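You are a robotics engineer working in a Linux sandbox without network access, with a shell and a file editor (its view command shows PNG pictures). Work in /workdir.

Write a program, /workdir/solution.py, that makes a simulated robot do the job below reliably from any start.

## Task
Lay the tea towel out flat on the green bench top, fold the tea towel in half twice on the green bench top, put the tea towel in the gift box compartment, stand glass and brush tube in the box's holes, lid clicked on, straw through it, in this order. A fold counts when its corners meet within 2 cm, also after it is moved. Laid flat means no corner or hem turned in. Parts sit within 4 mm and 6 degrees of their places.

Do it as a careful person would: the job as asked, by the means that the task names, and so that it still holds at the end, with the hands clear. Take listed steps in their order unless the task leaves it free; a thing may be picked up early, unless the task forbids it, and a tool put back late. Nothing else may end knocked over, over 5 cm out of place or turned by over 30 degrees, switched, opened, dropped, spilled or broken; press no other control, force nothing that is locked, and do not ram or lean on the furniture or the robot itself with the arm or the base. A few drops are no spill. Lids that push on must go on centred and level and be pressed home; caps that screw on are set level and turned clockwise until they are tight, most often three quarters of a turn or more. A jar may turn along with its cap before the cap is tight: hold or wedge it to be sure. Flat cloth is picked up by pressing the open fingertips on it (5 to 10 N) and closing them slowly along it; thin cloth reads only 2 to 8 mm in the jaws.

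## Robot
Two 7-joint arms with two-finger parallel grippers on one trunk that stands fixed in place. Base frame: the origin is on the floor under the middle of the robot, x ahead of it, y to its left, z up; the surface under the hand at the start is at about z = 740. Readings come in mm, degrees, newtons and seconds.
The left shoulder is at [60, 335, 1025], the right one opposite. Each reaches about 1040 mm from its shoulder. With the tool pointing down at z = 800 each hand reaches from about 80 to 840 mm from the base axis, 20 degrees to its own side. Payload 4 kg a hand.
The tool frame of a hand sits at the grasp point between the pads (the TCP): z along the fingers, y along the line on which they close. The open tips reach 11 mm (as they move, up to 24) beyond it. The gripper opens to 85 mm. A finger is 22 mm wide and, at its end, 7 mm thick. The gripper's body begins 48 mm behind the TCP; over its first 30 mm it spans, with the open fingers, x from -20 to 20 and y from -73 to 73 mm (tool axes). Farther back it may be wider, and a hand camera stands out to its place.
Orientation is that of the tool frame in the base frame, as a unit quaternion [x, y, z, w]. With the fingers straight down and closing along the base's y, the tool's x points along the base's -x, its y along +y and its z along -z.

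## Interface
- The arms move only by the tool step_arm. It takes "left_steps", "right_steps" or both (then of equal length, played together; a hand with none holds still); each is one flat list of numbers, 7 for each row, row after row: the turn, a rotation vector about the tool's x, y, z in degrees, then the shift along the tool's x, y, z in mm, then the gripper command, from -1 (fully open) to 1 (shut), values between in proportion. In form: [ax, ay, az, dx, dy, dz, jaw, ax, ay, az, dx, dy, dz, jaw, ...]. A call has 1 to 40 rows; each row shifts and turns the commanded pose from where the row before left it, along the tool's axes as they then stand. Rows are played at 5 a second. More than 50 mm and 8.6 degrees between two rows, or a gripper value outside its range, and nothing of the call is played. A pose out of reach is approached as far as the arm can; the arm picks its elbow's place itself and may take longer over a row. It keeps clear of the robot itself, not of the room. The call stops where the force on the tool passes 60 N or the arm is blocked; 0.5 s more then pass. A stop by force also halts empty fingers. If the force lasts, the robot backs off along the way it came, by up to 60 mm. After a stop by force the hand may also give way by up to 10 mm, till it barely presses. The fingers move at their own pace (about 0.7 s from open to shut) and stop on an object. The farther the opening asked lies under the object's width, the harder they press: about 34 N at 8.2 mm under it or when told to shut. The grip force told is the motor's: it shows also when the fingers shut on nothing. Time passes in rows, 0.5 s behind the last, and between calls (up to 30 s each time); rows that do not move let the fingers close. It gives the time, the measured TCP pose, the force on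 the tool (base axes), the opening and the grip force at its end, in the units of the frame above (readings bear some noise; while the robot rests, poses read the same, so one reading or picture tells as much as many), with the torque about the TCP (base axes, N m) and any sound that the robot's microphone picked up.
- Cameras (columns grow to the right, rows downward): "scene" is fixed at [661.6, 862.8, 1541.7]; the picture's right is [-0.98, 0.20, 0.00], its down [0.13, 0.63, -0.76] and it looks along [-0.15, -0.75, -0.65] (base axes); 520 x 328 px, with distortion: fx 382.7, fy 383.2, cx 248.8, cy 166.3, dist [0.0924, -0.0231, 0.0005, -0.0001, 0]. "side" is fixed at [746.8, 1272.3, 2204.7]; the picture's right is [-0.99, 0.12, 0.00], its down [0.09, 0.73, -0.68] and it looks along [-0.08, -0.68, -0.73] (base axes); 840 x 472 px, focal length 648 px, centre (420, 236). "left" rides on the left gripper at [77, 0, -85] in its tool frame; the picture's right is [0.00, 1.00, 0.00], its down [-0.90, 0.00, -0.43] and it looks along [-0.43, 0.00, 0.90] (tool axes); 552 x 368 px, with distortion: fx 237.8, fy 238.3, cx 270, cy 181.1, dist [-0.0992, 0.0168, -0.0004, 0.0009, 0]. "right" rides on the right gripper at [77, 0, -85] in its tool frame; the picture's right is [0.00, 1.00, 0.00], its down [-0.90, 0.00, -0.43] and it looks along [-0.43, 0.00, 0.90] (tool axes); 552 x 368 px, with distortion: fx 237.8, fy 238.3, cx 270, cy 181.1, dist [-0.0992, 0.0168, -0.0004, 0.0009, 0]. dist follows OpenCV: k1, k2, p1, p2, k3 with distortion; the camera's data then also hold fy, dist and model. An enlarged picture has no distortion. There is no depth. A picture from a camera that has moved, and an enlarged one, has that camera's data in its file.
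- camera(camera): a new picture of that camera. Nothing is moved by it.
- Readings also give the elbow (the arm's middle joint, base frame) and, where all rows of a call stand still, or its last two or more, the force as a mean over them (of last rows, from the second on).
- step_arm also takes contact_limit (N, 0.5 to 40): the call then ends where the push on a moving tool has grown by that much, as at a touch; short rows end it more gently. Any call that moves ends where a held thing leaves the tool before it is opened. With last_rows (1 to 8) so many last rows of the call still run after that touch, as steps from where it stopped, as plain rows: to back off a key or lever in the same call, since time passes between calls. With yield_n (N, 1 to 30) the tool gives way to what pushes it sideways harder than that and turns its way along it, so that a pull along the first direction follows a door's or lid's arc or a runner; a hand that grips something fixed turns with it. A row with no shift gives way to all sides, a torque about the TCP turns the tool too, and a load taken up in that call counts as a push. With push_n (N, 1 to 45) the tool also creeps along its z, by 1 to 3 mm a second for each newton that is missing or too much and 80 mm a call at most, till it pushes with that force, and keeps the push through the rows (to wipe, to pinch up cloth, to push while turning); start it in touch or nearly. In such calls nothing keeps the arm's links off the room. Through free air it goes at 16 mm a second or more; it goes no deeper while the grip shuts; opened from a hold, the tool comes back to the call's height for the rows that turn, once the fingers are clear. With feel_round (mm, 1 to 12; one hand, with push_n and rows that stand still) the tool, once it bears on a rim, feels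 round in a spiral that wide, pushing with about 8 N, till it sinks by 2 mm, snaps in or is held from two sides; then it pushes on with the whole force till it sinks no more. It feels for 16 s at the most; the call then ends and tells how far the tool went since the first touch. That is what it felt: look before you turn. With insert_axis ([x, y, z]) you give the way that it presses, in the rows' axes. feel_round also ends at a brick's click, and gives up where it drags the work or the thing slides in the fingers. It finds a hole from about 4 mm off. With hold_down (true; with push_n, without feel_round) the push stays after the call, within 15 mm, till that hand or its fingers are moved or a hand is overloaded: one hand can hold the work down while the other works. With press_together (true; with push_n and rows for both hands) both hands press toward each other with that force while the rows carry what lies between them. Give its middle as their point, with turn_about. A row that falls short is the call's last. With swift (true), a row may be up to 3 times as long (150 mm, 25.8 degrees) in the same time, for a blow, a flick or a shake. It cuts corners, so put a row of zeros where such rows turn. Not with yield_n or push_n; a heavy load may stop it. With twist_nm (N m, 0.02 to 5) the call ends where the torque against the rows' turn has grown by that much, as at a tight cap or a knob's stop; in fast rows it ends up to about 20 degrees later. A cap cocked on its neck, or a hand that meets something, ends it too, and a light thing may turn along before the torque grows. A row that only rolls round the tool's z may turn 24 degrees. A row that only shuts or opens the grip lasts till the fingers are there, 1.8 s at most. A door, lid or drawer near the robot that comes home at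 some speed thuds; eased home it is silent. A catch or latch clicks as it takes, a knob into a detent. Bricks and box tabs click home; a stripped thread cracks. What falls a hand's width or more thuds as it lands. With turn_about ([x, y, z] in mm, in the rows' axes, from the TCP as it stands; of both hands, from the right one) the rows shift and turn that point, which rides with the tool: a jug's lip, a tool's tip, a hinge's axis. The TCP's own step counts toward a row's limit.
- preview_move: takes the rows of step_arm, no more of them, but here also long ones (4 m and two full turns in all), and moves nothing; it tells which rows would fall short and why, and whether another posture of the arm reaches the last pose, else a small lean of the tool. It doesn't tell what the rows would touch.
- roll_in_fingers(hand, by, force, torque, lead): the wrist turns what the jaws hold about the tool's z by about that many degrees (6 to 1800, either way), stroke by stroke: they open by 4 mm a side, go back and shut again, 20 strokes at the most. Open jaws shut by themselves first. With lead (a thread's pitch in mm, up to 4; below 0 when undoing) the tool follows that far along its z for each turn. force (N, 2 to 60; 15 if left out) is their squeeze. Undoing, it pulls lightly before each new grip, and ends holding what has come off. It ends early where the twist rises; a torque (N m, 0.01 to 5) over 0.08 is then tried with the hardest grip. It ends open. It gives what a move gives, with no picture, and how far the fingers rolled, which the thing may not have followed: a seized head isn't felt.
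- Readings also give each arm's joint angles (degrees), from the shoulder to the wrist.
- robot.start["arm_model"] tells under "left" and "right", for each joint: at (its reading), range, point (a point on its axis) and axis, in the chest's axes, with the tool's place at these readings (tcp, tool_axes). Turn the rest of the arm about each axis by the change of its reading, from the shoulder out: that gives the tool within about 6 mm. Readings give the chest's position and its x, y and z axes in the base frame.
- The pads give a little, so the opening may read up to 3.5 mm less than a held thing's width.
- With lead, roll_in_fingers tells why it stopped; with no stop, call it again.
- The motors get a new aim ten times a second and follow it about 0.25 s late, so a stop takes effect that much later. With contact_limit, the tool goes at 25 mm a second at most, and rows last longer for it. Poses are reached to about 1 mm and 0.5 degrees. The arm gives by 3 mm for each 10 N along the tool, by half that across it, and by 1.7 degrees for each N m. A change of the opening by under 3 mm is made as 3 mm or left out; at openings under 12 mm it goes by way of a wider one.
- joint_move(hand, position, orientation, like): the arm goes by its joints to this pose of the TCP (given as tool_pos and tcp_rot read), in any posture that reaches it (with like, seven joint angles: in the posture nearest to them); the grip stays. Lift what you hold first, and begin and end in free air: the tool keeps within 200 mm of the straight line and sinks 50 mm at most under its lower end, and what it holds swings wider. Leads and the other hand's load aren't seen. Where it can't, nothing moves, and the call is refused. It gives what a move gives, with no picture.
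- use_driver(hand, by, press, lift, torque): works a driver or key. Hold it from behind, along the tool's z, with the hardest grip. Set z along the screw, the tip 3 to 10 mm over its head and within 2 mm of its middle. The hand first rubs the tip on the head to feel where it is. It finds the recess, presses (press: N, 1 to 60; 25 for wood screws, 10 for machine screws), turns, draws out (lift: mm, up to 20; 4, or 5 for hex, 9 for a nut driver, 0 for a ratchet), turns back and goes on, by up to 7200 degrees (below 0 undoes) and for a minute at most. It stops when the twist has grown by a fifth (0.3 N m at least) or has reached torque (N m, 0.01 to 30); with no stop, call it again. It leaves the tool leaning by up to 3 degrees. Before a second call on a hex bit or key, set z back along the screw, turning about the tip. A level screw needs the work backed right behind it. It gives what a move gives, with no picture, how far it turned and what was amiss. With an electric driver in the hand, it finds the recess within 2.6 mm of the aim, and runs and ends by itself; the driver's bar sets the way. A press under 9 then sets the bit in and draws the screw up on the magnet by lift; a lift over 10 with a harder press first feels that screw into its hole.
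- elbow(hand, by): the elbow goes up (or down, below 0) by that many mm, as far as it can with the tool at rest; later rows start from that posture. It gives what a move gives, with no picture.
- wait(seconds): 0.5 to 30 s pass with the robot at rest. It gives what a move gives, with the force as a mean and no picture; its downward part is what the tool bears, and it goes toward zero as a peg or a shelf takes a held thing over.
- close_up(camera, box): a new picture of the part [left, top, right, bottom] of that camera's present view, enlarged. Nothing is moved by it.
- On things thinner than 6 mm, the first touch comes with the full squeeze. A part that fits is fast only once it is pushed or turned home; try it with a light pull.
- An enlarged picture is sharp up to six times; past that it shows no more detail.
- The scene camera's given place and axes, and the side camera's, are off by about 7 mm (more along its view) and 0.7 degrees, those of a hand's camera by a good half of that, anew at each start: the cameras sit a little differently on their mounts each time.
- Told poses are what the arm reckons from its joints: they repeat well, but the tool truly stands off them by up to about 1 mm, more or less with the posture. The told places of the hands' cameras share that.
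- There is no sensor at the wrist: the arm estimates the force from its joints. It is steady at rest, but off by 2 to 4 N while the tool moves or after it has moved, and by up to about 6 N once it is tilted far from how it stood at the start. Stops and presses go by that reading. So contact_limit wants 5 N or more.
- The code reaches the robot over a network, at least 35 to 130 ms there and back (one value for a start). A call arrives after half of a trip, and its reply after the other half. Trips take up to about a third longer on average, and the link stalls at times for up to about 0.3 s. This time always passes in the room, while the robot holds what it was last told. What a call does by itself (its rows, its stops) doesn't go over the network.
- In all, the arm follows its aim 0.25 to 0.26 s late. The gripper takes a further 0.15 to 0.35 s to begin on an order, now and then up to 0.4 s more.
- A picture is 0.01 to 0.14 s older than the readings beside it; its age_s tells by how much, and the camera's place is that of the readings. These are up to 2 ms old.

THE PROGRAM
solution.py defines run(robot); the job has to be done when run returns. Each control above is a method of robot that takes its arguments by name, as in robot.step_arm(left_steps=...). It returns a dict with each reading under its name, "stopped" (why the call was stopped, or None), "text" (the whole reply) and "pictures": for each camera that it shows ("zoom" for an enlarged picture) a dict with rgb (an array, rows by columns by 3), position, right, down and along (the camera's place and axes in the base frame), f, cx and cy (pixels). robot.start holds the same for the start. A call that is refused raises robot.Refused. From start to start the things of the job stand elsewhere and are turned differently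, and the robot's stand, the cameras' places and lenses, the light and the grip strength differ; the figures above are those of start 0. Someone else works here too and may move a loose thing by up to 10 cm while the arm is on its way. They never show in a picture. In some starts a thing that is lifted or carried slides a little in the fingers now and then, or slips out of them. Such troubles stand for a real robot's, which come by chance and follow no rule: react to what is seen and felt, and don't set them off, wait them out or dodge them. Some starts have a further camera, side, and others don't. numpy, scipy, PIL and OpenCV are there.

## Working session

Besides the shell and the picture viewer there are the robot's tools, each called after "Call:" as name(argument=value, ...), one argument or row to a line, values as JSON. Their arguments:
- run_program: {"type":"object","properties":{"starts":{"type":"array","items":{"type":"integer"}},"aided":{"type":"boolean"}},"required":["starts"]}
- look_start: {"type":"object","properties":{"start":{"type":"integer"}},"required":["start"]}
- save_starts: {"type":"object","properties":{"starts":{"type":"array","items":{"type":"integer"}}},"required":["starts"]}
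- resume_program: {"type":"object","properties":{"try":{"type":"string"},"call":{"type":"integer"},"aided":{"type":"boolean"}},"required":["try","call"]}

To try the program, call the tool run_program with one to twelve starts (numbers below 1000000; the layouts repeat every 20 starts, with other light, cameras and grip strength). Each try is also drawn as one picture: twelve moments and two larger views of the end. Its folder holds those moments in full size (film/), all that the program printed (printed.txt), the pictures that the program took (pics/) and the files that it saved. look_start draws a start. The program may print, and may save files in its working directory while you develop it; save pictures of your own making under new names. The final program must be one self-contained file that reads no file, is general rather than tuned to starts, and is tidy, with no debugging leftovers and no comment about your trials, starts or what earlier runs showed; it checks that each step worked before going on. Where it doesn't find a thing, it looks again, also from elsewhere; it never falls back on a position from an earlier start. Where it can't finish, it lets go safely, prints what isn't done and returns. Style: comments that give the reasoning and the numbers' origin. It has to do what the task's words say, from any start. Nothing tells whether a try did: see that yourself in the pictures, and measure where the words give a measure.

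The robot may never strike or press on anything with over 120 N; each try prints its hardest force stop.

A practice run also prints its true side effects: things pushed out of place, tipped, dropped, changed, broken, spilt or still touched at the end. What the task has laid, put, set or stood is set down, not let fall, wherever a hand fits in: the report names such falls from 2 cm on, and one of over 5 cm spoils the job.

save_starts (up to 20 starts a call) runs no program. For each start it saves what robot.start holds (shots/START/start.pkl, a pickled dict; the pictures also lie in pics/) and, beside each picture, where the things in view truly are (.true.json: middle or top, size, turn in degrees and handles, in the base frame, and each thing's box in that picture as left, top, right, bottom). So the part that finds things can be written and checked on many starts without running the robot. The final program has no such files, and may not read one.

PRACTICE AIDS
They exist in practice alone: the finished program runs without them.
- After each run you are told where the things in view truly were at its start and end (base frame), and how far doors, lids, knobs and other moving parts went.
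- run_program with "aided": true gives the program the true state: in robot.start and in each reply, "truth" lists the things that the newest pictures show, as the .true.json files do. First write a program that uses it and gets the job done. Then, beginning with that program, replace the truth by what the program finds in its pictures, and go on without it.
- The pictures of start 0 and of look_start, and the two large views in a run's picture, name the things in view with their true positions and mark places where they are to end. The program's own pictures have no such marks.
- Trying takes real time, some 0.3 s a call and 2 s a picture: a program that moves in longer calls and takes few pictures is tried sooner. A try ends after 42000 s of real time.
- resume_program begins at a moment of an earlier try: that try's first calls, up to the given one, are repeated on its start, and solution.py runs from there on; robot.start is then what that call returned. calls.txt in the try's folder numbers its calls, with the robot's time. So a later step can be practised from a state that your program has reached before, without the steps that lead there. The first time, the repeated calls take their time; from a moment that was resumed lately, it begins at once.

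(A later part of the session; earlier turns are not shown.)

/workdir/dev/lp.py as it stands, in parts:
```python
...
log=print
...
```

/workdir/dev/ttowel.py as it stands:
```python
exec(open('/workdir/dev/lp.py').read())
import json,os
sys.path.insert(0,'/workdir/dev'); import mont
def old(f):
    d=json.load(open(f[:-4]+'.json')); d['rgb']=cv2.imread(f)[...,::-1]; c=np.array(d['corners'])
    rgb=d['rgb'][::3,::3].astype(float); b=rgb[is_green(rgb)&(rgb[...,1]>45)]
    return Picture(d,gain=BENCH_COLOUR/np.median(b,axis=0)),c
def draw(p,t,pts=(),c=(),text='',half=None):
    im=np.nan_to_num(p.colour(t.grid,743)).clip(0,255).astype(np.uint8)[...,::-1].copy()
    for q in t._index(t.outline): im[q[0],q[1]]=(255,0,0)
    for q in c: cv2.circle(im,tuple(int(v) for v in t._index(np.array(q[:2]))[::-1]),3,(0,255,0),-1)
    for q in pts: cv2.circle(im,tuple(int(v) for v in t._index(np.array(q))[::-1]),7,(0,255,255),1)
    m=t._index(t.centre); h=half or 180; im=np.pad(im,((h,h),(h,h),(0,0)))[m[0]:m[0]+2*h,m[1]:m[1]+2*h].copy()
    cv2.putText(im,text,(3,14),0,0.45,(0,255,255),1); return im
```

```bash
cd /workdir; for s in 0 1 12 5 11; do echo "== $s"; grep -v "PINCH\|TEXT\|slide\|calib" runs/027_start$s/log.txt | cut -c1-230 | head -60; done
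```

```text
== 0
survey box [531.9, -75.6] -93.9 tray [297.0, -46.2] -88.8 true [[529.0, -76.0, -94.0]]
edge 225.5 y0 190
CYCLE 0 {'loops': 9, 'tilt': 15, 'low': 1.5}
LOOK 11 state t 39.7 real 134 ['whole', 0.19, [402.0, 431.0], 102, 205, 203]
     true [[478, 547, 762], [465, 467, 747], [316, 411, 777], [357, 493, 779]] open 0.17 top 810.0 sides [82, 161, 91, 133] diag 212 115
STATE 0.2 patches [0, 146, 0, 168] sides [62, 183, 186, 222] skew -89 []
LOOK 12 tail t 59.6 real 375 ['', 0.3, [504.0, 435.0], 51, 266, 198]
     true [[720, 760, 794], [538, 561, 742], [414, 337, 741], [555, 451, 741]] open 0.52 top 805.0 sides [274, 256, 181, 354] diag 524 111
LONG 511 [413.5, 337.0]
LOOK 13 diag t 81.1 real 744 ['whole', 0.59, [425.0, 441.0], 93, 505, 255]
     true [[298, 688, 741], [548, 541, 743], [323, 179, 762], [526, 341, 741]] open 0.59 top 768.0 sides [290, 426, 260, 415] diag 510 201
THIRD [548.0, 542.5] 404 [0.0, -1.5]
LOOK 14 state t 104.4 real 1061 ['whole', 0.97, [427.0, 414.0], 88, 444, 299]
     true [[288, 639, 741], [581, 618, 743], [565, 193, 752], [299, 206, 749]] open 0.94 top 763.0 sides [293, 425, 266, 433] diag 525 499
STATE 1.0 patches [20, 573, 564, 423] sides [270, 438, 294, 432] skew 27 []
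LOOK 15 state t 126.0 real 1155 ['whole', 1.0, [459.0, 371.0], 91, 448, 298]
     true [[310, 592, 741], [604, 585, 743], [607, 155, 749], [328, 162, 749]] open 0.99 top 756.0 sides [294, 430, 279, 430] diag 528 505
STATE 1.0 patches [180, 594, 562, 384] sides [283, 435, 295, 435] skew 23 ['ironed']
LOOK 16 state t 150.7 real 1434 ['whole', 1.03, [433.0, 408.0], 90, 444, 298]
     true [[288, 625, 741], [579, 624, 742], [578, 187, 741], [285, 198, 744]] open 0.99 top 751.0 sides [291, 437, 293, 427] diag 525 517
STATE 1.0 patches [461, 510, 387, 456] sides [294, 429, 291, 438] skew 7 []
LOOK 17 state t 175.2 real 1530 ['whole', 1.04, [419.0, 438.0], 92, 445, 301]
     true [[263, 654, 741], [559, 658, 742], [571, 221, 741], [276, 220, 742]] open 1.0 top 746.0 sides [296, 437, 295, 434] diag 531 521
STATE 1.0 patches [461, 546, 535, 483] sides [294, 435, 294, 439] skew 6 ['ironed']
LOOK 18 fold1 t 198.4 real 1691 ['whole', 0.52, [387.0, 410.0], 90, 446, 155]
     true [[316, 630, 743], [316, 626, 741], [313, 189, 743], [314, 193, 745]] open 0.52 top 748.0 sides [4, 437, 4, 437] diag 441 433
FOLD1 15 446 155 [434, 149, 443, 149] patches [618, 546] [[0.0, -4.0, -2.0], [1.0, 4.0, 2.0]]
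LOOK 19 end t 214.9 real 1781 ['whole', 0.52, [513.0, 619.0], 3, 439, 155]
     true [[724, 703, 742], [720, 703, 741], [290, 677, 743], [295, 676, 745]] open 0.51 top 748.0 sides [4, 430, 5, 429] diag 434 425
  end [[304.0, 529.0], [289.0, 676.0]] along 4.9
LOOK 20 end t 226.3 real 1867 ['whole', 0.53, [468.0, 636.0], 179, 445, 153]
     true [[688, 703, 743], [684, 703, 741], [247, 714, 743], [251, 712, 745]] open 0.52 top 748.0 sides [4, 437, 4, 437] diag 441 433
  end [[247.0, 565.0], [247.0, 714.0]] along 0.0
LOOK 21 end t 237.6 real 1942 ['whole', 0.52, [423.0, 637.0], 179, 443, 153]
     true [[643, 704, 743], [640, 704, 741], [205, 714, 731], [206, 713, 744]] open 0.51 top 747.0 sides [3, 435, 13, 437] diag 438 434
  end [[208.0, 570.0], [204.0, 714.0]] along 0.0
  CLAMP 2.4 [-1.7, -2.7, 4.2] [-145, 77, -50, 122, -2, 20, 28]
  far [454.0, 711.5] 454.0 goal [428.0, 649.5] [[454, 711, 743], [450, 711, 741], [319, 712, 870], [323, 711, 864]]
     over 46 [428.3, 649.9, 755.1] [[454, 711, 743], [450, 711, 741], [447, 710, 762], [446, 709, 755]] [-33, 77, -19, 40, 36, 108, -71]
LOOK 24 fold2 t 266.0 real 2282 ['whole', 0.26, [344.0, 641.0], 180, 219, 152]
     true [[454, 712, 743], [451, 712, 741], [449, 711, 746], [446, 712, 744]] open 0.26 top 756.0 sides [3, 5, 3, 8] diag 5 5
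FOLD2 219 151 patch 573 ['max', 8, 'xy', 8, [[4, 0, 3], [1, 0, 1], [-1, -1, 6], [-4, 0, 4]]]
LOOK 26 end t 282.0 real 2439 ['whole', 0.26, [384.0, 638.0], 145, 222, 154]
     true [[251, 643, 743], [254, 641, 741], [256, 639, 746], [258, 638, 744]] open 0.27 top 756.0 sides [4, 5, 3, 8] diag 7 5
STACK [253. 643.] -34 222 154 ['max', 9, 'xy', 9, [[-4, 3, 3], [-1, 1, 1], [1, -1, 6], [3, -2, 4]]]
LOOK 27 end t 295.6 real 2509 ['whole', 0.26, [326.0, 638.0], 146, 222, 152]
     true [[194, 641, 734], [197, 640, 731], [197, 637, 744], [199, 636, 743]] open 0.27 top 756.0 sides [4, 13, 2, 11] diag 11 12
STACK [198. 637.] -34 221 152 ['max', 13, 'xy', 7, [[-3, 2, -6], [0, 2, -9], [0, -2, 4], [2, -2, 3]]]
  CLAMP 4.8 [2.8, -0.5, 12.9] [-149, 80, -52, 125, 9, 19, 17]
CLAMPED w 4.8 ['max', 7, 'xy', 7, [[-2, 3, 23], [1, 1, 20], [0, -2, 24], [2, -3, 21]]]
survey box [528.5, -75.0] -94.1 tray [295.8, -45.3] -88.8 true [[529.0, -76.0, -94.0], [297.0, -46.0, -89.0]]
  carry way -37.8 side -1 yaw 52.2 end [469.3, -13.6]
HANG w 4.1 ['max', 13, 'xy', 13, [[-4, -4, 271], [-3, -5, 271], [3, 6, 269], [3, 3, 268]]]
LAID w 4.4 ['max', 13, 'xy', 13, [[-4, -4, 46], [-2, -4, 46], [3, 6, 44], [3, 2, 43]]]
  laid [0, 64, -64, 123, 119, 54, -10] [0.5, -3.5, 3.0]
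BOX ['max', 15, 'xy', 14, [[-4, -5, 9], [-1, -7, 11], [1, 7, 5], [5, 4, 7]]]
     in frame [[0, -6], [3, -6], [-4, 6], [1, 6]] corner [-95.0, 77.0] centre [6.0, 8.0] top 765.0 [225.0, 132.0]
END 340.0 real 3019
CYCLE 1 {'loops': 9, 'tilt': 35, 'low': 1.5}
survey box [530.5, -75.5] -94.0 tray [297.9, -46.6] -88.8 true [[529.0, -76.0, -94.0], [297.0, -46.0, -89.0]]
== 1
survey box [626.8, -19.6] -0.2 tray [316.5, -51.8] -90.7 true [[624.0, -17.0, 0.0], [313.0, -49.0, -91.0]]
edge 226.0 y0 190
CYCLE 0 {'loops': 9, 'tilt': 35, 'low': 1.5}
LOOK 11 state t 41.6 real 144 ['whole', 0.24, [422.0, 419.0], 43, 299, 176]
     true [[540, 507, 751], [529, 403, 754], [305, 335, 741], [460, 445, 791]] open 0.23 top 795.0 sides [104, 234, 196, 108] diag 291 88
STATE 0.2 patches [0, 427, 132, 132] sides [95, 293, 0, 289] skew -3 []
LOOK 12 tail t 61.7 real 386 ['', 0.25, [482.0, 463.0], 44, 276, 174]
     true [[722, 762, 790], [549, 552, 742], [368, 381, 741], [562, 431, 741]] open 0.45 top 802.0 sides [276, 249, 200, 370] diag 522 121
LONG 505 [368.8, 381.5]
LOOK 13 diag t 84.4 real 782 ['whole', 0.6, [425.0, 457.0], 93, 486, 254]
     true [[301, 693, 743], [547, 531, 744], [322, 193, 777], [518, 342, 745]] open 0.59 top 777.0 sides [294, 407, 248, 412] diag 501 191
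THIRD [548.5, 532.0] 396 [-1.5, -1.0]
LOOK 14 state t 109.7 real 1109 ['whole', 1.0, [431.0, 417.0], 89, 440, 299]
     true [[289, 638, 741], [582, 618, 741], [575, 195, 744], [291, 204, 741]] open 0.97 top 750.0 sides [293, 423, 284, 434] diag 527 506
STATE 1.0 patches [373, 501, 546, 371] sides [285, 433, 293, 424] skew 21 []
LOOK 15 state t 132.7 real 1223 ['whole', 1.03, [438.0, 411.0], 89, 443, 300]
     true [[292, 633, 741], [589, 623, 741], [583, 188, 741], [290, 197, 741]] open 1.0 top 746.0 sides [297, 435, 293, 436] diag 531 520
STATE 1.0 patches [432, 517, 555, 441] sides [294, 435, 297, 435] skew 12 ['ironed']
LOOK 16 fold1 t 155.9 real 1443 ['whole', 0.52, [388.0, 408.0], 90, 442, 153]
     true [[314, 628, 743], [313, 623, 742], [315, 187, 741], [317, 191, 743]] open 0.53 top 745.0 sides [5, 436, 4, 437] diag 441 432
FOLD1 35 442 153 [432, 146, 441, 147] patches [607, 580] [[-1.0, -5.0, -1.0], [2.0, 4.0, 2.0]]
LOOK 17 end t 171.7 real 1520 ['whole', 0.46, [502.0, 636.0], 15, 426, 178]
     true [[624, 761, 743], [620, 758, 742], [290, 671, 741], [295, 669, 743]] open 0.47 top 778.0 sides [5, 341, 5, 341] diag 345 336
  end [[312.0, 526.0], [291.0, 670.0]] along 7.4
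LOOK 18 end t 182.9 real 1567 ['whole', 0.5, [461.0, 646.0], 4, 439, 161]
     true [[655, 739, 743], [650, 738, 742], [245, 713, 741], [250, 711, 743]] open 0.5 top 759.0 sides [5, 405, 5, 405] diag 410 400
  end [[249.0, 566.0], [246.0, 712.0]] along 0.0
LOOK 19 end t 194.1 real 1617 ['whole', 0.51, [425.0, 642.0], 0, 436, 151]
     true [[639, 716, 743], [635, 717, 741], [208, 714, 726], [206, 712, 738]] open 0.51 top 749.0 sides [4, 427, 12, 433] diag 431 429
  end [[212.0, 571.0], [208.0, 710.0]] along 0.8
  CLAMP 2.9 [2.6, -2.6, -0.5] [-140, 71, -41, 123, -30, 22, 55]
  far [450.0, 716.0] 450.0 goal [424.0, 654.0] [[450, 715, 743], [447, 715, 741], [314, 714, 868], [321, 712, 865]]
     over 46 [424.1, 654.9, 755.1] [[450, 715, 743], [447, 715, 742], [436, 719, 770], [438, 718, 763]] [-29, 75, -1, 41, 21, 104, -64]
LOOK 22 fold2 t 221.2 real 1876 ['whole', 0.26, [343.0, 643.0], 1, 216, 153]
     true [[450, 715, 742], [447, 715, 741], [443, 719, 755], [442, 719, 747]] open 0.26 top 756.0 sides [3, 15, 8, 10] diag 15 8
FOLD2 216 152 patch 618 ['max', 15, 'xy', 9, [[4, -2, 2], [2, -2, 1], [-2, 2, 15], [-4, 2, 7]]]
LOOK 24 end t 237.2 real 2068 ['whole', 0.26, [384.0, 641.0], 145, 220, 155]
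     true [[252, 646, 743], [254, 645, 741], [256, 638, 755], [257, 638, 747]] open 0.27 top 757.0 sides [3, 15, 8, 10] diag 14 9
STACK [255. 638.] -35 219 154 ['max', 16, 'xy', 9, [[-3, 4, 3], [-1, 3, 1], [1, -4, 15], [2, -4, 7]]]
LOOK 25 end t 250.7 real 2174 ['whole', 0.26, [324.0, 648.0], 146, 218, 154]
     true [[192, 651, 735], [194, 650, 733], [194, 642, 752], [196, 642, 745]] open 0.27 top 757.0 sides [3, 20, 7, 14] diag 19 14
STACK [194. 643.] -33 218 154 ['max', 21, 'xy', 10, [[-2, 5, -5], [0, 4, -7], [0, -4, 12], [2, -4, 5]]]
  CLAMP 5.8 [3.8, -1.5, 4.7] [-134, 66, -31, 124, -50, 29, 75]
CLAMPED w 5.8 ['max', 10, 'xy', 9, [[-2, 4, 23], [1, 4, 20], [0, -5, 24], [2, -4, 22]]]
survey box [623.9, -16.8] -0.2 tray [313.3, -48.0] -90.9 true [[624.0, -17.0, 0.0], [313.0, -49.0, -91.0]]
  carry way -56.5 side 1 yaw 213.5 end [567.1, 46.8]
HANG w 4.3 ['max', 11, 'xy', 11, [[4, 4, 275], [4, 4, 273], [-4, -4, 275], [-2, -4, 271]]]
LAID w 4.3 ['max', 12, 'xy', 11, [[4, 4, 50], [4, 4, 47], [-4, -4, 50], [-3, -4, 46]]]
  laid [-1, 48, -29, 109, 19, 0, -66] [1.3, -2.9, 2.2]
BOX ['max', 21, 'xy', 13, [[3, 5, 7], [1, 7, 5], [-2, -6, 21], [-1, -5, 11]]]
     in frame [[-2, 5], [-5, 4], [4, -5], [4, -4]] corner [-97.0, -76.0] centre [1.0, -3.0] top 766.0 [225.0, 129.0]
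END 291.5 real 2642
CYCLE 1 {'loops': 9, 'tilt': 15, 'low': 1.5}
survey box [624.3, -16.6] -0.1 tray [313.3, -48.0] -90.8 true [[624.0, -17.0, 0.0], [313.0, -49.0, -91.0]]
LOOK 38 state t 324.9 real 2909 ['', 0.32, [566.0, 627.0], 90, 273, 216]
     true [[459, 492, 741], [586, 501, 758], [680, 683, 751], [623, 576, 754]] open 0.37 top 780.0 sides [128, 204, 121, 184] diag 292 83
LOOK 39 state t 327.1 real 2916 ['whole', 0.38, [598.0, 636.0], 63, 380, 199]
     true [[459, 492, 741], [586, 501, 758], [680, 683, 751], [623, 576, 754]] open 0.37 top 780.0 sides [128, 204, 121, 184] diag 292 83
STATE 0.4 patches [231, 551, 0, 0] sides [169, 367, 42, 313] skew -99 []
LOOK 40 tail t 351.5 real 3130 ['', 0.14, [543.0, 452.0], 64, 204, 120]
== 12
survey box [567.7, -39.1] -72.0 tray [293.5, -86.8] -87.4 true [[568.0, -44.0, -72.0], [297.0, -91.0, -88.0]]
edge 223.5 y0 237.7
CYCLE 0 {'loops': 9, 'tilt': 15, 'low': 1.5}
LOOK 11 state t 40.7 real 133 ['whole', 0.24, [460.0, 370.0], 65, 266, 179]
     true [[592, 455, 757], [560, 374, 743], [359, 328, 741], [433, 436, 763]] open 0.23 top 805.0 sides [88, 206, 132, 160] diag 265 142
STATE 0.2 patches [283, 0, 0, 110] sides [163, 179, 195, 188] skew -121 []
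LOOK 12 tail t 60.1 real 398 ['', 0.21, [482.0, 524.0], 39, 259, 150]
     true [[719, 810, 795], [622, 624, 741], [423, 394, 742], [553, 541, 741]] open 0.41 top 804.0 sides [216, 304, 196, 320] diag 513 107
LONG 498 [422.3, 393.5]
LOOK 13 diag t 80.9 real 778 ['whole', 0.61, [422.0, 501.0], 92, 497, 251]
     true [[305, 744, 742], [546, 588, 746], [324, 239, 775], [527, 396, 747]] open 0.6 top 775.0 sides [287, 414, 258, 412] diag 506 192
THIRD [544.5, 590.2] 400 [1.5, -2.2]
LOOK 14 state t 105.5 real 1104 ['whole', 0.99, [436.0, 471.0], 88, 448, 297]
     true [[307, 699, 741], [589, 661, 750], [572, 254, 766], [290, 263, 741]] open 0.96 top 766.0 sides [284, 407, 283, 436] diag 518 497
STATE 1.0 patches [231, 560, 589, 402] sides [290, 435, 288, 423] skew 30 []
LOOK 15 state t 129.6 real 1217 ['whole', 1.01, [439.0, 473.0], 87, 441, 304]
     true [[307, 699, 741], [599, 668, 749], [578, 248, 748], [290, 263, 741]] open 0.99 top 751.0 sides [293, 420, 288, 436] diag 526 509
STATE 1.0 patches [447, 562, 578, 517] sides [290, 436, 296, 428] skew 15 ['ironed']
LOOK 16 fold1 t 153.6 real 1469 ['whole', 0.52, [380.0, 454.0], 90, 447, 156]
     true [[313, 676, 744], [312, 669, 741], [315, 234, 741], [314, 241, 743]] open 0.52 top 748.0 sides [7, 435, 7, 435] diag 442 428
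FOLD1 15 447 156 [432, 144, 444, 146] patches [663, 580] [[-1.0, -7.0, -3.0], [-1.0, 7.0, 2.0]]
LOOK 17 end t 169.9 real 1539 ['whole', 0.52, [511.0, 618.0], 4, 442, 156]
     true [[725, 705, 745], [718, 706, 741], [292, 673, 741], [299, 674, 743]] open 0.51 top 749.0 sides [8, 427, 7, 427] diag 434 420
  end [[304.0, 526.0], [288.0, 672.0]] along 6.0
LOOK 18 end t 182.6 real 1593 ['whole', 0.52, [464.0, 637.0], 179, 448, 154]
     true [[690, 703, 745], [683, 705, 741], [248, 714, 741], [256, 714, 743]] open 0.52 top 748.0 sides [8, 435, 8, 434] diag 442 427
  end [[245.0, 566.0], [246.0, 714.0]] along 0.0
LOOK 19 end t 194.3 real 1646 ['whole', 0.52, [424.0, 638.0], 179, 442, 154]
     true [[646, 704, 745], [640, 706, 741], [210, 715, 729], [212, 715, 742]] open 0.52 top 748.0 sides [7, 430, 13, 434] diag 436 428
  end [[207.0, 571.0], [208.0, 715.0]] along 0.0
  CLAMP 2.7 [-0.8, 0.4, 1.2] [-139, 70, -39, 122, -33, 25, 58]
  far [452.0, 717.5] 452.0 goal [426.0, 655.5] [[454, 718, 745], [447, 719, 741], [311, 715, 866], [316, 715, 858]]
     over 46 [425.7, 654.4, 755.0] [[454, 718, 745], [447, 719, 741], [436, 716, 766], [437, 715, 755]] [-28, 75, 0, 41, 20, 104, -63]
LOOK 22 fold2 t 221.3 real 1861 ['whole', 0.26, [340.0, 646.0], 180, 220, 153]
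     true [[454, 718, 743], [448, 720, 741], [442, 715, 754], [438, 716, 746]] open 0.26 top 763.0 sides [6, 15, 9, 16] diag 16 11
FOLD2 220 153 patch 708 ['max', 17, 'xy', 16, [[8, 1, 3], [2, 3, 1], [-4, -2, 14], [-8, -1, 6]]]
LOOK 24 end t 237.9 real 2038 ['whole', 0.26, [374.0, 641.0], 144, 223, 155]
     true [[243, 646, 743], [247, 642, 741], [255, 641, 754], [257, 638, 746]] open 0.27 top 760.0 sides [6, 15, 8, 16] diag 17 11
STACK [242. 643.] -35 223 155 ['max', 17, 'xy', 16, [[-8, 4, 3], [-4, 0, 1], [4, -1, 14], [6, -4, 6]]]
LOOK 25 end t 250.7 real 2131 ['whole', 0.26, [323.0, 642.0], 147, 222, 154]
     true [[193, 645, 738], [202, 642, 726], [204, 640, 753], [207, 637, 745]] open 0.27 top 760.0 sides [15, 27, 9, 17] diag 19 20
STACK [193. 642.] -32 222 154 ['max', 27, 'xy', 16, [[-8, 4, -2], [0, 1, -14], [2, -1, 13], [6, -4, 5]]]
  CLAMP 4.8 [0.4, 0.2, 7.3] [-132, 64, -26, 125, -55, 33, 80]
CLAMPED w 4.8 ['max', 16, 'xy', 14, [[-6, 4, 23], [-1, 0, 19], [2, -1, 20], [6, -4, 16]]]
survey box [569.5, -44.3] -71.6 tray [295.1, -93.5] -87.6 true [[568.0, -44.0, -72.0], [297.0, -91.0, -88.0]]
  carry way -15.3 side -1 yaw 74.7 end [491.3, -10.3]
HANG w 3.9 ['max', 15, 'xy', 10, [[-3, -3, 272], [-2, -4, 271], [0, 4, 265], [4, 4, 261]]]
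LAID w 4.5 ['max', 16, 'xy', 12, [[-3, -3, 47], [-2, -5, 46], [1, 4, 40], [5, 5, 36]]]
  laid [35, 43, -18, 117, 108, 30, -43] [-1.3, -1.1, 1.1]
BOX ['max', 15, 'xy', 15, [[-6, -4, 8], [2, -4, 16], [-2, 4, 5], [6, 4, 7]]]
     in frame [[-5, -5], [3, -4], [-3, 4], [5, 5]] corner [-89.0, 72.0] centre [13.0, 5.0] top 768.0 [221.0, 129.0]
END 292.0 real 2604
CYCLE 1 {'loops': 9, 'tilt': 35, 'low': 1.5}
survey box [566.3, -42.9] -72.0 tray [294.6, -90.8] -87.9 true [[568.0, -44.0, -72.0], [297.0, -91.0, -88.0]]
LOOK 38 state t 324.5 real 2831 ['', 0.34, [573.0, 629.0], 44, 323, 180]
     true [[613, 576, 745], [691, 731, 771], [578, 508, 746], [469, 507, 743]] open 0.38 top 775.0 sides [175, 251, 109, 159] diag 76 316
LOOK 39 state t 327.0 real 2839 ['whole', 0.39, [600.0, 647.0], 40, 387, 184]
     true [[613, 576, 745], [691, 731, 771], [578, 508, 746], [469, 507, 743]] open 0.38 top 775.0 sides [175, 251, 109, 159] diag 76 316
STATE 0.4 patches [594, 0, 0, 4] sides [104, 368, 87, 335] skew 64 []
LOOK 40 tail t 347.9 real 3031 ['', 0.24, [480.0, 513.0], 43, 263, 156]
== 5
survey box [577.9, -30.3] -92.5 tray [313.8, -52.2] -94.3 true [[575.0, -30.0, -92.0], [305.0, -52.0, -94.0]]
edge 226.0 y0 216.9
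CYCLE 0 {'loops': 9, 'tilt': 35, 'low': 1.5}
LOOK 11 state t 41.2 real 137 ['whole', 0.23, [421.0, 468.0], 21, 219, 213]
     true [[481, 603, 755], [504, 536, 747], [357, 334, 741], [393, 563, 741]] open 0.23 top 800.0 sides [71, 249, 231, 97] diag 296 114
STATE 0.2 patches [427, 108, 18, 288] sides [209, 188, 96, 231] skew 105 []
LOOK 12 tail t 64.4 real 447 ['', 0.26, [531.0, 467.0], 54, 266, 162]
     true [[449, 362, 742], [613, 449, 741], [721, 792, 788], [591, 558, 744]] open 0.4 top 797.0 sides [185, 362, 271, 242] diag 510 111
LONG 493 [449.2, 362.5]
LOOK 13 diag t 85.5 real 826 ['whole', 0.46, [332.0, 474.0], 119, 427, 260]
     true [[321, 233, 768], [536, 372, 741], [338, 723, 742], [452, 502, 741]] open 0.46 top 768.0 sides [257, 402, 248, 300] diag 490 154
THIRD [409.0, 570.9] 346 [43.0, -68.9]
LOOK 14 state t 108.4 real 1160 ['whole', 0.35, [509.0, 457.0], 90, 499, 154]
     true [[530, 209, 741], [430, 421, 744], [435, 702, 749], [495, 533, 745]] open 0.37 top 783.0 sides [234, 281, 179, 325] diag 502 129
STATE 0.4 patches [0, 0, 456, 0] sides [28, 502, 166, 382] skew 97 []
LOOK 15 tail t 129.7 real 1376 ['', 0.29, [515.0, 481.0], 65, 266, 186]
     true [[404, 385, 741], [533, 465, 741], [723, 792, 787], [538, 646, 745]] open 0.43 top 790.0 sides [151, 380, 239, 293] diag 519 181
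LONG 500 [405.3, 385.1]
LOOK 16 diag t 149.6 real 1570 ['whole', 0.57, [416.0, 482.0], 92, 497, 224]
     true [[319, 226, 757], [514, 367, 764], [307, 722, 755], [523, 563, 741]] open 0.56 top 778.0 sides [240, 411, 268, 394] diag 496 197
THIRD [524.5, 561.9] 384 [-1.5, 1.1]
LOOK 17 state t 173.3 real 1812 ['whole', 0.48, [524.0, 498.0], 118, 524, 234]
     true [[558, 238, 744], [502, 451, 741], [299, 672, 748], [584, 629, 741]] open 0.49 top 762.0 sides [220, 300, 288, 391] diag 505 195
STATE 0.5 patches [495, 177, 85, 405] sides [32, 520, 270, 397] skew 85 []
LOOK 18 tail t 196.4 real 2044 ['', 0.22, [551.0, 460.0], 59, 259, 145]
     true [[717, 775, 773], [569, 652, 741], [462, 361, 741], [480, 486, 741]] open 0.38 top 788.0 sides [195, 310, 126, 375] diag 487 188
LONG 487 [462.4, 362.0]
LOOK 19 diag t 217.0 real 2316 ['whole', 0.56, [411.0, 481.0], 94, 483, 231]
     true [[321, 701, 741], [470, 561, 741], [313, 209, 779], [531, 365, 754]] open 0.55 top 779.0 sides [204, 387, 269, 396] diag 493 205
THIRD [485.5, 594.9] 395 [-15.5, -33.9]
LOOK 20 state t 247.9 real 2612 ['whole', 0.39, [528.0, 476.0], 105, 522, 186]
     true [[392, 697, 752], [543, 612, 741], [544, 215, 747], [473, 449, 741]] open 0.39 top 768.0 sides [173, 397, 244, 261] diag 505 177
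STATE 0.4 patches [171, 171, 99, 0] sides [11, 523, 204, 430] skew 80 []
LOOK 21 tail t 270.5 real 2763 ['', 0.19, [539.0, 466.0], 51, 261, 128]
     true [[410, 404, 741], [519, 478, 741], [725, 788, 781], [585, 647, 748]] open 0.34 top 787.0 sides [131, 374, 201, 299] diag 498 181
LONG 484 [423.8, 391.5]
LOOK 22 diag t 291.2 real 2965 ['whole', 0.57, [412.0, 469.0], 91, 494, 216]
     true [[319, 220, 751], [491, 348, 764], [312, 713, 744], [502, 550, 741]] open 0.56 top 775.0 sides [214, 407, 250, 377] diag 493 203
THIRD [514.0, 566.4] 382 [-12.0, -16.4]
LOOK 23 state t 315.0 real 3196 ['whole', 0.41, [524.0, 480.0], 113, 513, 220]
     true [[542, 228, 742], [469, 421, 741], [333, 671, 754], [555, 631, 748]] open 0.4 top 773.0 sides [206, 284, 225, 403] diag 489 227
STATE 0.4 patches [202, 121, 423, 110] sides [27, 510, 245, 417] skew 70 []
LOOK 24 tail t 336.9 real 3352 ['', 0.22, [526.0, 486.0], 58, 233, 135]
     true [[437, 417, 759], [550, 483, 751], [720, 786, 790], [580, 628, 748]] open 0.38 top 790.0 sides [131, 349, 215, 255] diag 466 148
LONG 467 [424.3, 411.9]
LOOK 25 state t 342.6 real 3387 ['whole', 0.39, [589.0, 593.0], 59, 495, 135]
     true [[437, 417, 759], [550, 483, 751], [724, 791, 755], [579, 627, 749]] open 0.39 top 776.0 sides [131, 353, 218, 253] diag 471 146
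STATE 0.4 patches [0, 56, 306, 306] sides [131, 499, 3, 462] skew -38 []
LOOK 26 tail t 366.2 real 3615 ['', 0.17, [544.0, 511.0], 147, 175, 172]
     true [[708, 769, 786], [564, 656, 764], [519, 439, 741], [498, 511, 742]] open 0.36 top 792.0 sides [184, 222, 75, 335] diag 382 160
LONG 402 [488.4, 444.9]
LOOK 27 state t 372.2 real 3655 ['whole', 0.37, [601.0, 624.0], 66, 430, 171]
     true [[710, 776, 763], [565, 656, 764], [519, 439, 741], [498, 511, 742]] open 0.36 top 773.0 sides [188, 223, 75, 340] diag 387 161
STATE 0.4 patches [0, 0, 2, 2] sides [61, 435, 16, 421] skew -8 []
LOOK 28 tail t 397.5 real 3927 ['', 0.16, [543.0, 500.0], 58, 191, 135]
     true [[464, 437, 741], [501, 536, 741], [727, 801, 741], [690, 734, 741]] open 0.34 top 800.0 sides [105, 348, 76, 373] diag 449 273
LONG 423 [466.2, 435.8]
LOOK 29 state t 403.4 real 3964 ['whole', 0.35, [606.0, 617.0], 62, 455, 134]
     true [[464, 437, 741], [501, 536, 741], [726, 810, 741], [691, 729, 741]] open 0.35 top 783.0 sides [105, 354, 88, 369] diag 455 270
STATE 0.4 patches [859, 274, 0, 0] sides [87, 427, 55, 432] skew -47 []
== 11
survey box [593.2, 73.9] 114.6 tray [297.5, -99.9] -88.0 true [[594.0, 78.0, 114.0]]
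edge 226.0 y0 292.9
CYCLE 0 {'loops': 9, 'tilt': 35, 'low': 1.5}
LOOK 11 state t 42.5 real 142 ['whole', 0.21, [421.0, 432.0], 18, 213, 199]
     true [[496, 541, 749], [497, 487, 749], [367, 382, 820], [454, 518, 778]] open 0.2 top 820.0 sides [54, 181, 166, 55] diag 216 60
STATE 0.2 patches [0, 0, 38, 0] sides [157, 202, 180, 105] skew 42 []
LOOK 12 tail t 61.4 real 414 ['', 0.2, [528.0, 518.0], 60, 219, 167]
     true [[724, 813, 786], [658, 700, 741], [507, 404, 741], [487, 613, 741]] open 0.4 top 807.0 sides [138, 332, 209, 313] diag 465 191
LONG 447 [508.4, 403.4]
LOOK 13 state t 66.6 real 456 ['whole', 0.42, [587.0, 630.0], 63, 474, 166]
     true [[727, 812, 756], [658, 700, 741], [507, 404, 741], [487, 613, 741]] open 0.41 top 780.0 sides [132, 332, 209, 312] diag 463 191
STATE 0.4 patches [0, 0, 13, 13] sides [100, 426, 6, 471] skew 41 []
LOOK 14 tail t 87.8 real 733 ['', 0.21, [501.0, 529.0], 36, 265, 151]
     true [[404, 436, 750], [529, 457, 741], [737, 817, 754], [662, 658, 741]] open 0.41 top 797.0 sides [127, 415, 176, 340] diag 506 241
LONG 479 [404.2, 437.7]
LOOK 15 diag t 109.0 real 1067 ['whole', 0.61, [412.0, 563.0], 96, 492, 246]
     true [[307, 302, 772], [549, 427, 741], [337, 802, 741], [490, 651, 751]] open 0.61 top 776.0 sides [274, 430, 215, 394] diag 501 231
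THIRD [491.5, 654.7] 380 [-1.5, -3.7]
LOOK 16 state t 132.6 real 1408 ['whole', 1.01, [442.0, 519.0], 86, 445, 301]
     true [[569, 290, 744], [281, 319, 749], [318, 750, 741], [603, 702, 746]] open 0.98 top 754.0 sides [289, 432, 289, 413] diag 524 500
STATE 1.0 patches [510, 450, 461, 452] sides [292, 435, 291, 418] skew 18 []
LOOK 17 state t 154.0 real 1485 ['whole', 1.03, [425.0, 469.0], 85, 443, 303]
     true [[553, 240, 741], [262, 269, 750], [295, 700, 741], [585, 662, 745]] open 1.0 top 751.0 sides [292, 432, 292, 423] diag 527 508
STATE 1.0 patches [535, 481, 452, 515] sides [294, 439, 294, 424] skew 12 ['ironed']
LOOK 18 fold1 t 176.5 real 1638 ['whole', 0.52, [389.0, 513.0], 91, 442, 152]
     true [[319, 293, 741], [321, 300, 751], [314, 730, 741], [317, 724, 741]] open 0.51 top 751.0 sides [12, 430, 6, 431] diag 437 424
FOLD1 35 442 152 [437, 143, 438, 147] patches [504, 456] [[2.0, 7.0, 10.0], [3.0, -6.0, 0.0]]
LOOK 19 end t 191.9 real 1716 ['whole', 0.51, [513.0, 616.0], 7, 435, 157]
     true [[291, 658, 741], [298, 658, 751], [717, 712, 741], [711, 709, 741]] open 0.51 top 753.0 sides [12, 422, 6, 423] diag 429 416
  end [[316.0, 516.0], [291.0, 656.0]] along 8.9
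LOOK 20 end t 202.9 real 1771 ['whole', 0.52, [465.0, 641.0], 180, 445, 152]
     true [[246, 714, 741], [254, 713, 751], [685, 711, 742], [679, 709, 741]] open 0.52 top 751.0 sides [12, 431, 6, 433] diag 439 425
  end [[248.0, 570.0], [248.0, 714.0]] along 0.0
LOOK 21 end t 213.7 real 1842 ['whole', 0.52, [425.0, 639.0], 180, 440, 152]
     true [[205, 710, 731], [207, 709, 746], [641, 711, 742], [635, 709, 741]] open 0.51 top 747.0 sides [15, 434, 6, 430] diag 436 428
  end [[208.0, 570.0], [205.0, 709.0]] along 0.0
  CLAMP 2.3 [0.5, -1.7, 4.1] [-141, 72, -42, 124, -27, 21, 52]
  far [453.0, 713.0] 454.5 goal [428.5, 651.0] [[330, 707, 857], [347, 698, 850], [453, 713, 742], [447, 711, 741]]
     over 46 [429.2, 650.9, 755.3] [[446, 713, 757], [443, 711, 745], [453, 713, 742], [447, 711, 741]] [-28, 75, -2, 40, 22, 105, -65]
LOOK 24 fold2 t 241.7 real 2139 ['whole', 0.26, [344.0, 642.0], 180, 218, 153]
     true [[445, 714, 748], [443, 716, 743], [453, 713, 742], [447, 711, 741]] open 0.26 top 756.0 sides [5, 10, 6, 7] diag 10 6
FOLD2 217 153 patch 686 ['max', 10, 'xy', 10, [[-2, 0, 8], [-4, 2, 3], [6, 0, 2], [0, -2, 1]]]
LOOK 26 end t 257.3 real 2320 ['whole', 0.26, [382.0, 644.0], 145, 221, 153]
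     true [[256, 642, 748], [257, 640, 743], [249, 649, 742], [255, 648, 741]] open 0.27 top 755.0 sides [5, 12, 6, 9] diag 11 8
STACK [252. 648.] -35 221 153 ['max', 12, 'xy', 12, [[2, -3, 8], [3, -5, 3], [-5, 4, 2], [1, 3, 1]]]
LOOK 27 end t 270.4 real 2381 ['whole', 0.26, [324.0, 639.0], 146, 221, 154]
     true [[198, 635, 745], [200, 634, 737], [193, 642, 733], [199, 641, 732]] open 0.27 top 755.0 sides [8, 11, 6, 14] diag 14 8
STACK [197. 642.] -33 221 153 ['max', 15, 'xy', 11, [[0, -3, 5], [2, -4, -3], [-4, 4, -7], [2, 3, -8]]]
  CLAMP 5.2 [3.2, -0.2, 9.4] [-135, 67, -32, 124, -47, 29, 73]
CLAMPED w 5.2 ['max', 12, 'xy', 11, [[0, -3, 24], [2, -4, 21], [-4, 5, 23], [2, 3, 19]]]
survey box [593.6, 78.1] 114.2 tray [299.2, -93.8] -88.1 true [[594.0, 78.0, 114.0], [300.0, -96.0, -88.0]]
  carry way -9.5 side -1 yaw 80.5 end [512.3, 104.0]
HANG w 4.3 ['max', 13, 'xy', 13, [[0, 6, 273], [2, 5, 272], [-2, -4, 278], [0, -7, 274]]]
LAID w 4.3 ['max', 14, 'xy', 14, [[0, 6, 46], [2, 5, 44], [-2, -4, 50], [1, -8, 47]]]
  laid [21, 42, -20, 127, 125, 32, -56] [2.5, 0.0, 2.3]
BOX ['max', 16, 'xy', 15, [[-4, 6, 7], [4, 5, 11], [-4, -5, 11], [4, -7, 12]]]
     in frame [[-4, 6], [3, 6], [-3, -5], [5, -6]] corner [-90.0, 84.0] centre [7.0, 13.0] top 766.0 [224.0, 136.0]
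END 312.6 real 2822
CYCLE 1 {'loops': 9, 'tilt': 15, 'low': 1.5}
survey box [594.1, 76.8] 114.6 tray [298.1, -96.4] -87.9 true [[594.0, 78.0, 114.0], [300.0, -96.0, -88.0]]
```

```bash
cd /workdir; cat dev/showl.py dev/lp.py; cat > dev/diagstat.py <<'E'
import glob,re,sys
for d in sorted(glob.glob('runs/02[4-9]_start*')+glob.glob('runs/03*_start*')):
    try: L=open(d+'/log.txt').read().split('\n')
    except: continue
    for i,l in enumerate(L):
        m=re.match(r'LOOK (\d+) diag',l)
        if m:
            long=[x for x in L[:i] if x.startswith('LONG')][-1].split()[1]
            third=next((x for x in L[i:i+4] if x.startswith('THIRD')),'')
            pin=next((x for x in L[i:i+8] if 'PINCH left' in x),'')
            st=next((x for x in L[i:] if x.startswith('STATE') or x.startswith('FAILED')),'')
            t=L[i+1]
            print(d[5:],m.group(1),'LONG',long,'|',re.sub(r'.*sides','',t),'|',third[6:].split(']',1)[-1],'| w',pin.split()[-1:],'|',st[:60])
E
python3 dev/diagstat.py
```

```text
exec(open('/workdir/dev/ttowel.py').read())
# usage: showl.py out cols files...  : top views with outline and true corners
ims=[]
for f in sys.argv[3:]:
    p,d=load(f); tr=d['truth'].get('tea towel'); c=np.array(tr['own_corners']) if tr else []
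    cen=np.array([480.,540.])
    g=square(cen,330,1.5); im=np.nan_to_num(p.colour(g,743)).clip(0,255).astype(np.uint8)[...,::-1].copy()
    ix=lambda q:tuple(int(v) for v in np.round((g[0,0]-np.array(q[:2]))/1.5)[::-1])
    for q in c: cv2.circle(im,ix(q),4,(0,255,0),1)
    cv2.putText(im,f.split('start')[1][:-4],(3,14),0,0.45,(0,255,255),1); ims.append(im)
n=int(sys.argv[2]); ims+=[np.zeros_like(ims[0])]*(-len(ims)%n)
cv2.imwrite(sys.argv[1],np.vstack([np.hstack(ims[i:i+n]) for i in range(0,len(ims),n)]))
import pickle,sys,glob
exec(''.join(open(f).read() for f in sorted(glob.glob('/workdir/f/[a-s]_*.py'))))
np.set_printoptions(suppress=True,precision=1,linewidth=200)
log=print
def load(f):
    d=pickle.load(open(f[:-4]+'.pkl','rb')); d['data']['rgb']=cv2.imread(f[:-4]+'.png')[...,::-1]
    return Picture(d['data'],d['mount'],d['gain']),d
027_start0 13 LONG 511 |  [290, 426, 260, 415] diag 510 201 |  404 [0.0, -1.5] | w ['2.4'] | STATE 1.0 patches [20, 573, 564, 423] sides [270, 438, 294, 
027_start0 47 LONG 500 |  [294, 419, 273, 375] diag 507 160 |  354 [-1.0, -0.5] | w ['2.4'] | STATE 1.0 patches [0, 465, 436, 429] sides [297, 438, 290, 4
027_start1 13 LONG 505 |  [294, 407, 248, 412] diag 501 191 |  396 [-1.5, -1.0] | w ['2.5'] | STATE 1.0 patches [373, 501, 546, 371] sides [285, 433, 293,
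027_start1 49 LONG 454 |  [254, 392, 276, 419] diag 202 468 |  383 [-2.0, -1.6] | w ['2.9'] | STATE 0.4 patches [180, 90, 198, 87] sides [31, 465, 270, 40
027_start1 52 LONG 474 |  [239, 405, 259, 424] diag 227 483 |  387 [-1.0, -0.3] | w ['2.5'] | STATE 0.4 patches [119, 141, 528, 247] sides [27, 468, 256, 
027_start1 55 LONG 478 |  [109, 419, 291, 412] diag 415 484 |  404 [-0.5, -0.6] | w ['2.9'] | STATE 1.0 patches [362, 508, 544, 357] sides [282, 440, 291,
027_start11 15 LONG 479 |  [274, 430, 215, 394] diag 501 231 |  380 [-1.5, -3.7] | w ['2.9'] | STATE 1.0 patches [510, 450, 461, 452] sides [292, 435, 291,
027_start11 43 LONG 485 |  [277, 418, 267, 413] diag 498 198 |  393 [-0.5, -1.8] | w ['2.9'] | STATE 0.4 patches [11, 297, 398, 393] sides [1, 547, 265, 42
027_start11 46 LONG 514 |  [250, 424, 281, 392] diag 492 196 |  378 [-1.5, 0.2] | w ['2.3'] | STATE 0.5 patches [387, 387, 240, 409] sides [25, 536, 270, 
027_start11 49 LONG 491 |  [250, 391, 258, 423] diag 502 204 |  386 [-3.0, -3.8] | w ['0.0'] | STATE 0.5 patches [405, 405, 256, 335] sides [27, 533, 258, 
027_start11 52 LONG 488 |  [257, 422, 260, 398] diag 497 204 |  383 [-0.5, -0.8] | w ['2.3'] | STATE 0.5 patches [103, 103, 110, 283] sides [1, 536, 267, 4
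027_start11 55 LONG 500 |  [249, 405, 250, 425] diag 503 219 |  385 [-2.0, -3.8] | w ['2.3'] | STATE 0.5 patches [886, 285, 283, 375] sides [51, 530, 267, 
027_start11 58 LONG 511 |  [283, 398, 256, 419] diag 497 189 |  383 [-1.0, -1.3] | w ['2.3'] | STATE 0.5 patches [506, 506, 209, 364] sides [28, 539, 277, 
027_start11 61 LONG 510 |  [253, 431, 255, 378] diag 503 201 |  382 [-9.5, -17.3] | w ['2.9'] | STATE 0.4 patches [315, 315, 144, 119] sides [24, 532, 256, 
027_start12 13 LONG 498 |  [287, 414, 258, 412] diag 506 192 |  400 [1.5, -2.2] | w ['2.7'] | STATE 1.0 patches [231, 560, 589, 402] sides [290, 435, 288,
027_start12 41 LONG 500 |  [263, 434, 274, 395] diag 510 196 |  392 [-4.0, -18.8] | w ['0.9'] | STATE 1.0 patches [256, 492, 492, 243] sides [289, 439, 282,
027_start14 15 LONG 462 |  [233, 401, 282, 422] diag 494 214 |  381 [2.5, -2.1] | w ['2.7'] | STATE 1.0 patches [434, 544, 542, 357] sides [294, 433, 293,
027_start14 43 LONG 483 |  [239, 426, 257, 374] diag 499 199 |  397 [-16.5, -36.5] | w ['0.0'] | STATE 0.9 patches [74, 461, 461, 0] sides [267, 438, 247, 42
027_start16 17 LONG 480 |  [270, 406, 270, 405] diag 188 487 |  391 [-3.0, -1.1] | w ['1.5'] | STATE 0.5 patches [236, 236, 234, 540] sides [15, 485, 291, 
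027_start16 22 LONG 481 |  [249, 413, 279, 428] diag 220 487 |  399 [-2.0, -1.2] | w ['2.9'] | STATE 1.0 patches [429, 618, 501, 344] sides [294, 441, 295,
027_start2 19 LONG 493 |  [243, 373, 271, 414] diag 491 187 |  393 [-1.0, -3.0] | w ['2.4'] | STATE 1.0 patches [308, 407, 495, 477] sides [277, 435, 296,
027_start2 47 LONG 468 |  [249, 415, 282, 419] diag 219 473 |  402 [-0.5, -3.8] | w ['2.4'] | STATE 0.5 patches [164, 164, 452, 56] sides [13, 492, 282, 4
027_start2 50 LONG 476 |  [218, 421, 279, 412] diag 231 494 |  395 [-1.5, -3.6] | w ['2.4'] | STATE 0.5 patches [0, 0, 506, 175] sides [35, 480, 273, 408]
027_start2 53 LONG 473 |  [194, 399, 277, 393] diag 222 479 |  390 [-1.0, -3.1] | w ['2.8'] | STATE 0.5 patches [0, 0, 459, 216] sides [5, 478, 277, 426] 
027_start3 15 LONG 505 |  [263, 412, 275, 418] diag 484 207 |  399 [-1.5, -0.4] | w ['2.3'] | STATE 1.0 patches [247, 477, 481, 301] sides [288, 435, 285,
027_start4 12 LONG 483 |  [252, 424, 257, 325] diag 512 168 |  346 [19.0, -53.7] | w ['3.1'] | STATE 0.4 patches [0, 317, 281, 0] sides [66, 457, 185, 313]
027_start4 15 LONG 490 |  [258, 409, 237, 395] diag 498 203 |  397 [1.0, -3.2] | w ['2.3'] | STATE 1.0 patches [373, 551, 553, 342] sides [294, 435, 290,
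027_start4 41 LONG 488 |  [257, 422, 260, 392] diag 515 193 |  394 [-8.0, -19.4] | w ['2.3'] | STATE 1.0 patches [425, 443, 461, 263] sides [292, 433, 274,
027_start5 13 LONG 493 |  [257, 402, 248, 300] diag 490 154 |  346 [43.0, -68.9] | w ['4.4'] | STATE 0.4 patches [0, 0, 456, 0] sides [28, 502, 166, 382] s
027_start5 16 LONG 500 |  [240, 411, 268, 394] diag 496 197 |  384 [-1.5, 1.1] | w ['2.3'] | STATE 0.5 patches [495, 177, 85, 405] sides [32, 520, 270, 3
027_start5 19 LONG 487 |  [204, 387, 269, 396] diag 493 205 |  395 [-15.5, -33.9] | w ['0.0'] | STATE 0.4 patches [171, 171, 99, 0] sides [11, 523, 204, 430
027_start5 22 LONG 484 |  [214, 407, 250, 377] diag 493 203 |  382 [-12.0, -16.4] | w ['2.7'] | STATE 0.4 patches [202, 121, 423, 110] sides [27, 510, 245, 
027_start5 31 LONG 473 |  [221, 376, 120, 377] diag 479 263 |  392 [-19.5, -34.1] | w ['2.3'] | STATE 0.8 patches [252, 254, 474, 0] sides [243, 411, 229, 4
027_start7 15 LONG 458 |  [235, 351, 143, 420] diag 455 250 |  400 [-0.5, -1.0] | w ['2.4'] | STATE 1.0 patches [261, 357, 477, 465] sides [282, 430, 291,
027_start7 59 LONG 450 |  [288, 426, 93, 385] diag 475 340 |  404 [-1.5, -2.9] | w ['2.4'] | FAILED the towel does not lie flat ['lay_flat']
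027_start9 15 LONG 497 |  [288, 418, 241, 417] diag 508 208 |  400 [-2.0, -3.2] | w ['3.3'] | STATE 1.0 patches [384, 564, 504, 432] sides [252, 435, 292,
027_start9 49 LONG 472 |  [281, 421, 262, 416] diag 211 483 |  402 [-1.0, -3.4] | w ['2.4'] | STATE 1.0 patches [499, 447, 405, 481] sides [290, 433, 291,
```

```bash
cd /workdir; r=runs/027_start; python3 dev/showl.py v/good.png 4 ${r}0/s13_diag.png ${r}0/s47_diag.png ${r}1/s13_diag.png ${r}12/s13_diag.png ${r}11/s15_diag.png ${r}14/s15_diag.png ${r}16/s22_diag.png ${r}2/s19_diag.png ${r}3/s15_diag.png ${r}4/s15_diag.png ${r}9/s15_diag.png ${r}9/s49_diag.png; python3 dev/showl.py v/bad.png 4 ${r}1/s49_diag.png ${r}1/s52_diag.png ${r}11/s43_diag.png ${r}11/s46_diag.png ${r}11/s49_diag.png ${r}11/s58_diag.png ${r}16/s17_diag.png ${r}2/s47_diag.png ${r}2/s50_diag.png ${r}4/s12_diag.png ${r}5/s16_diag.png ${r}5/s22_diag.png
```

```text
(no output)
```

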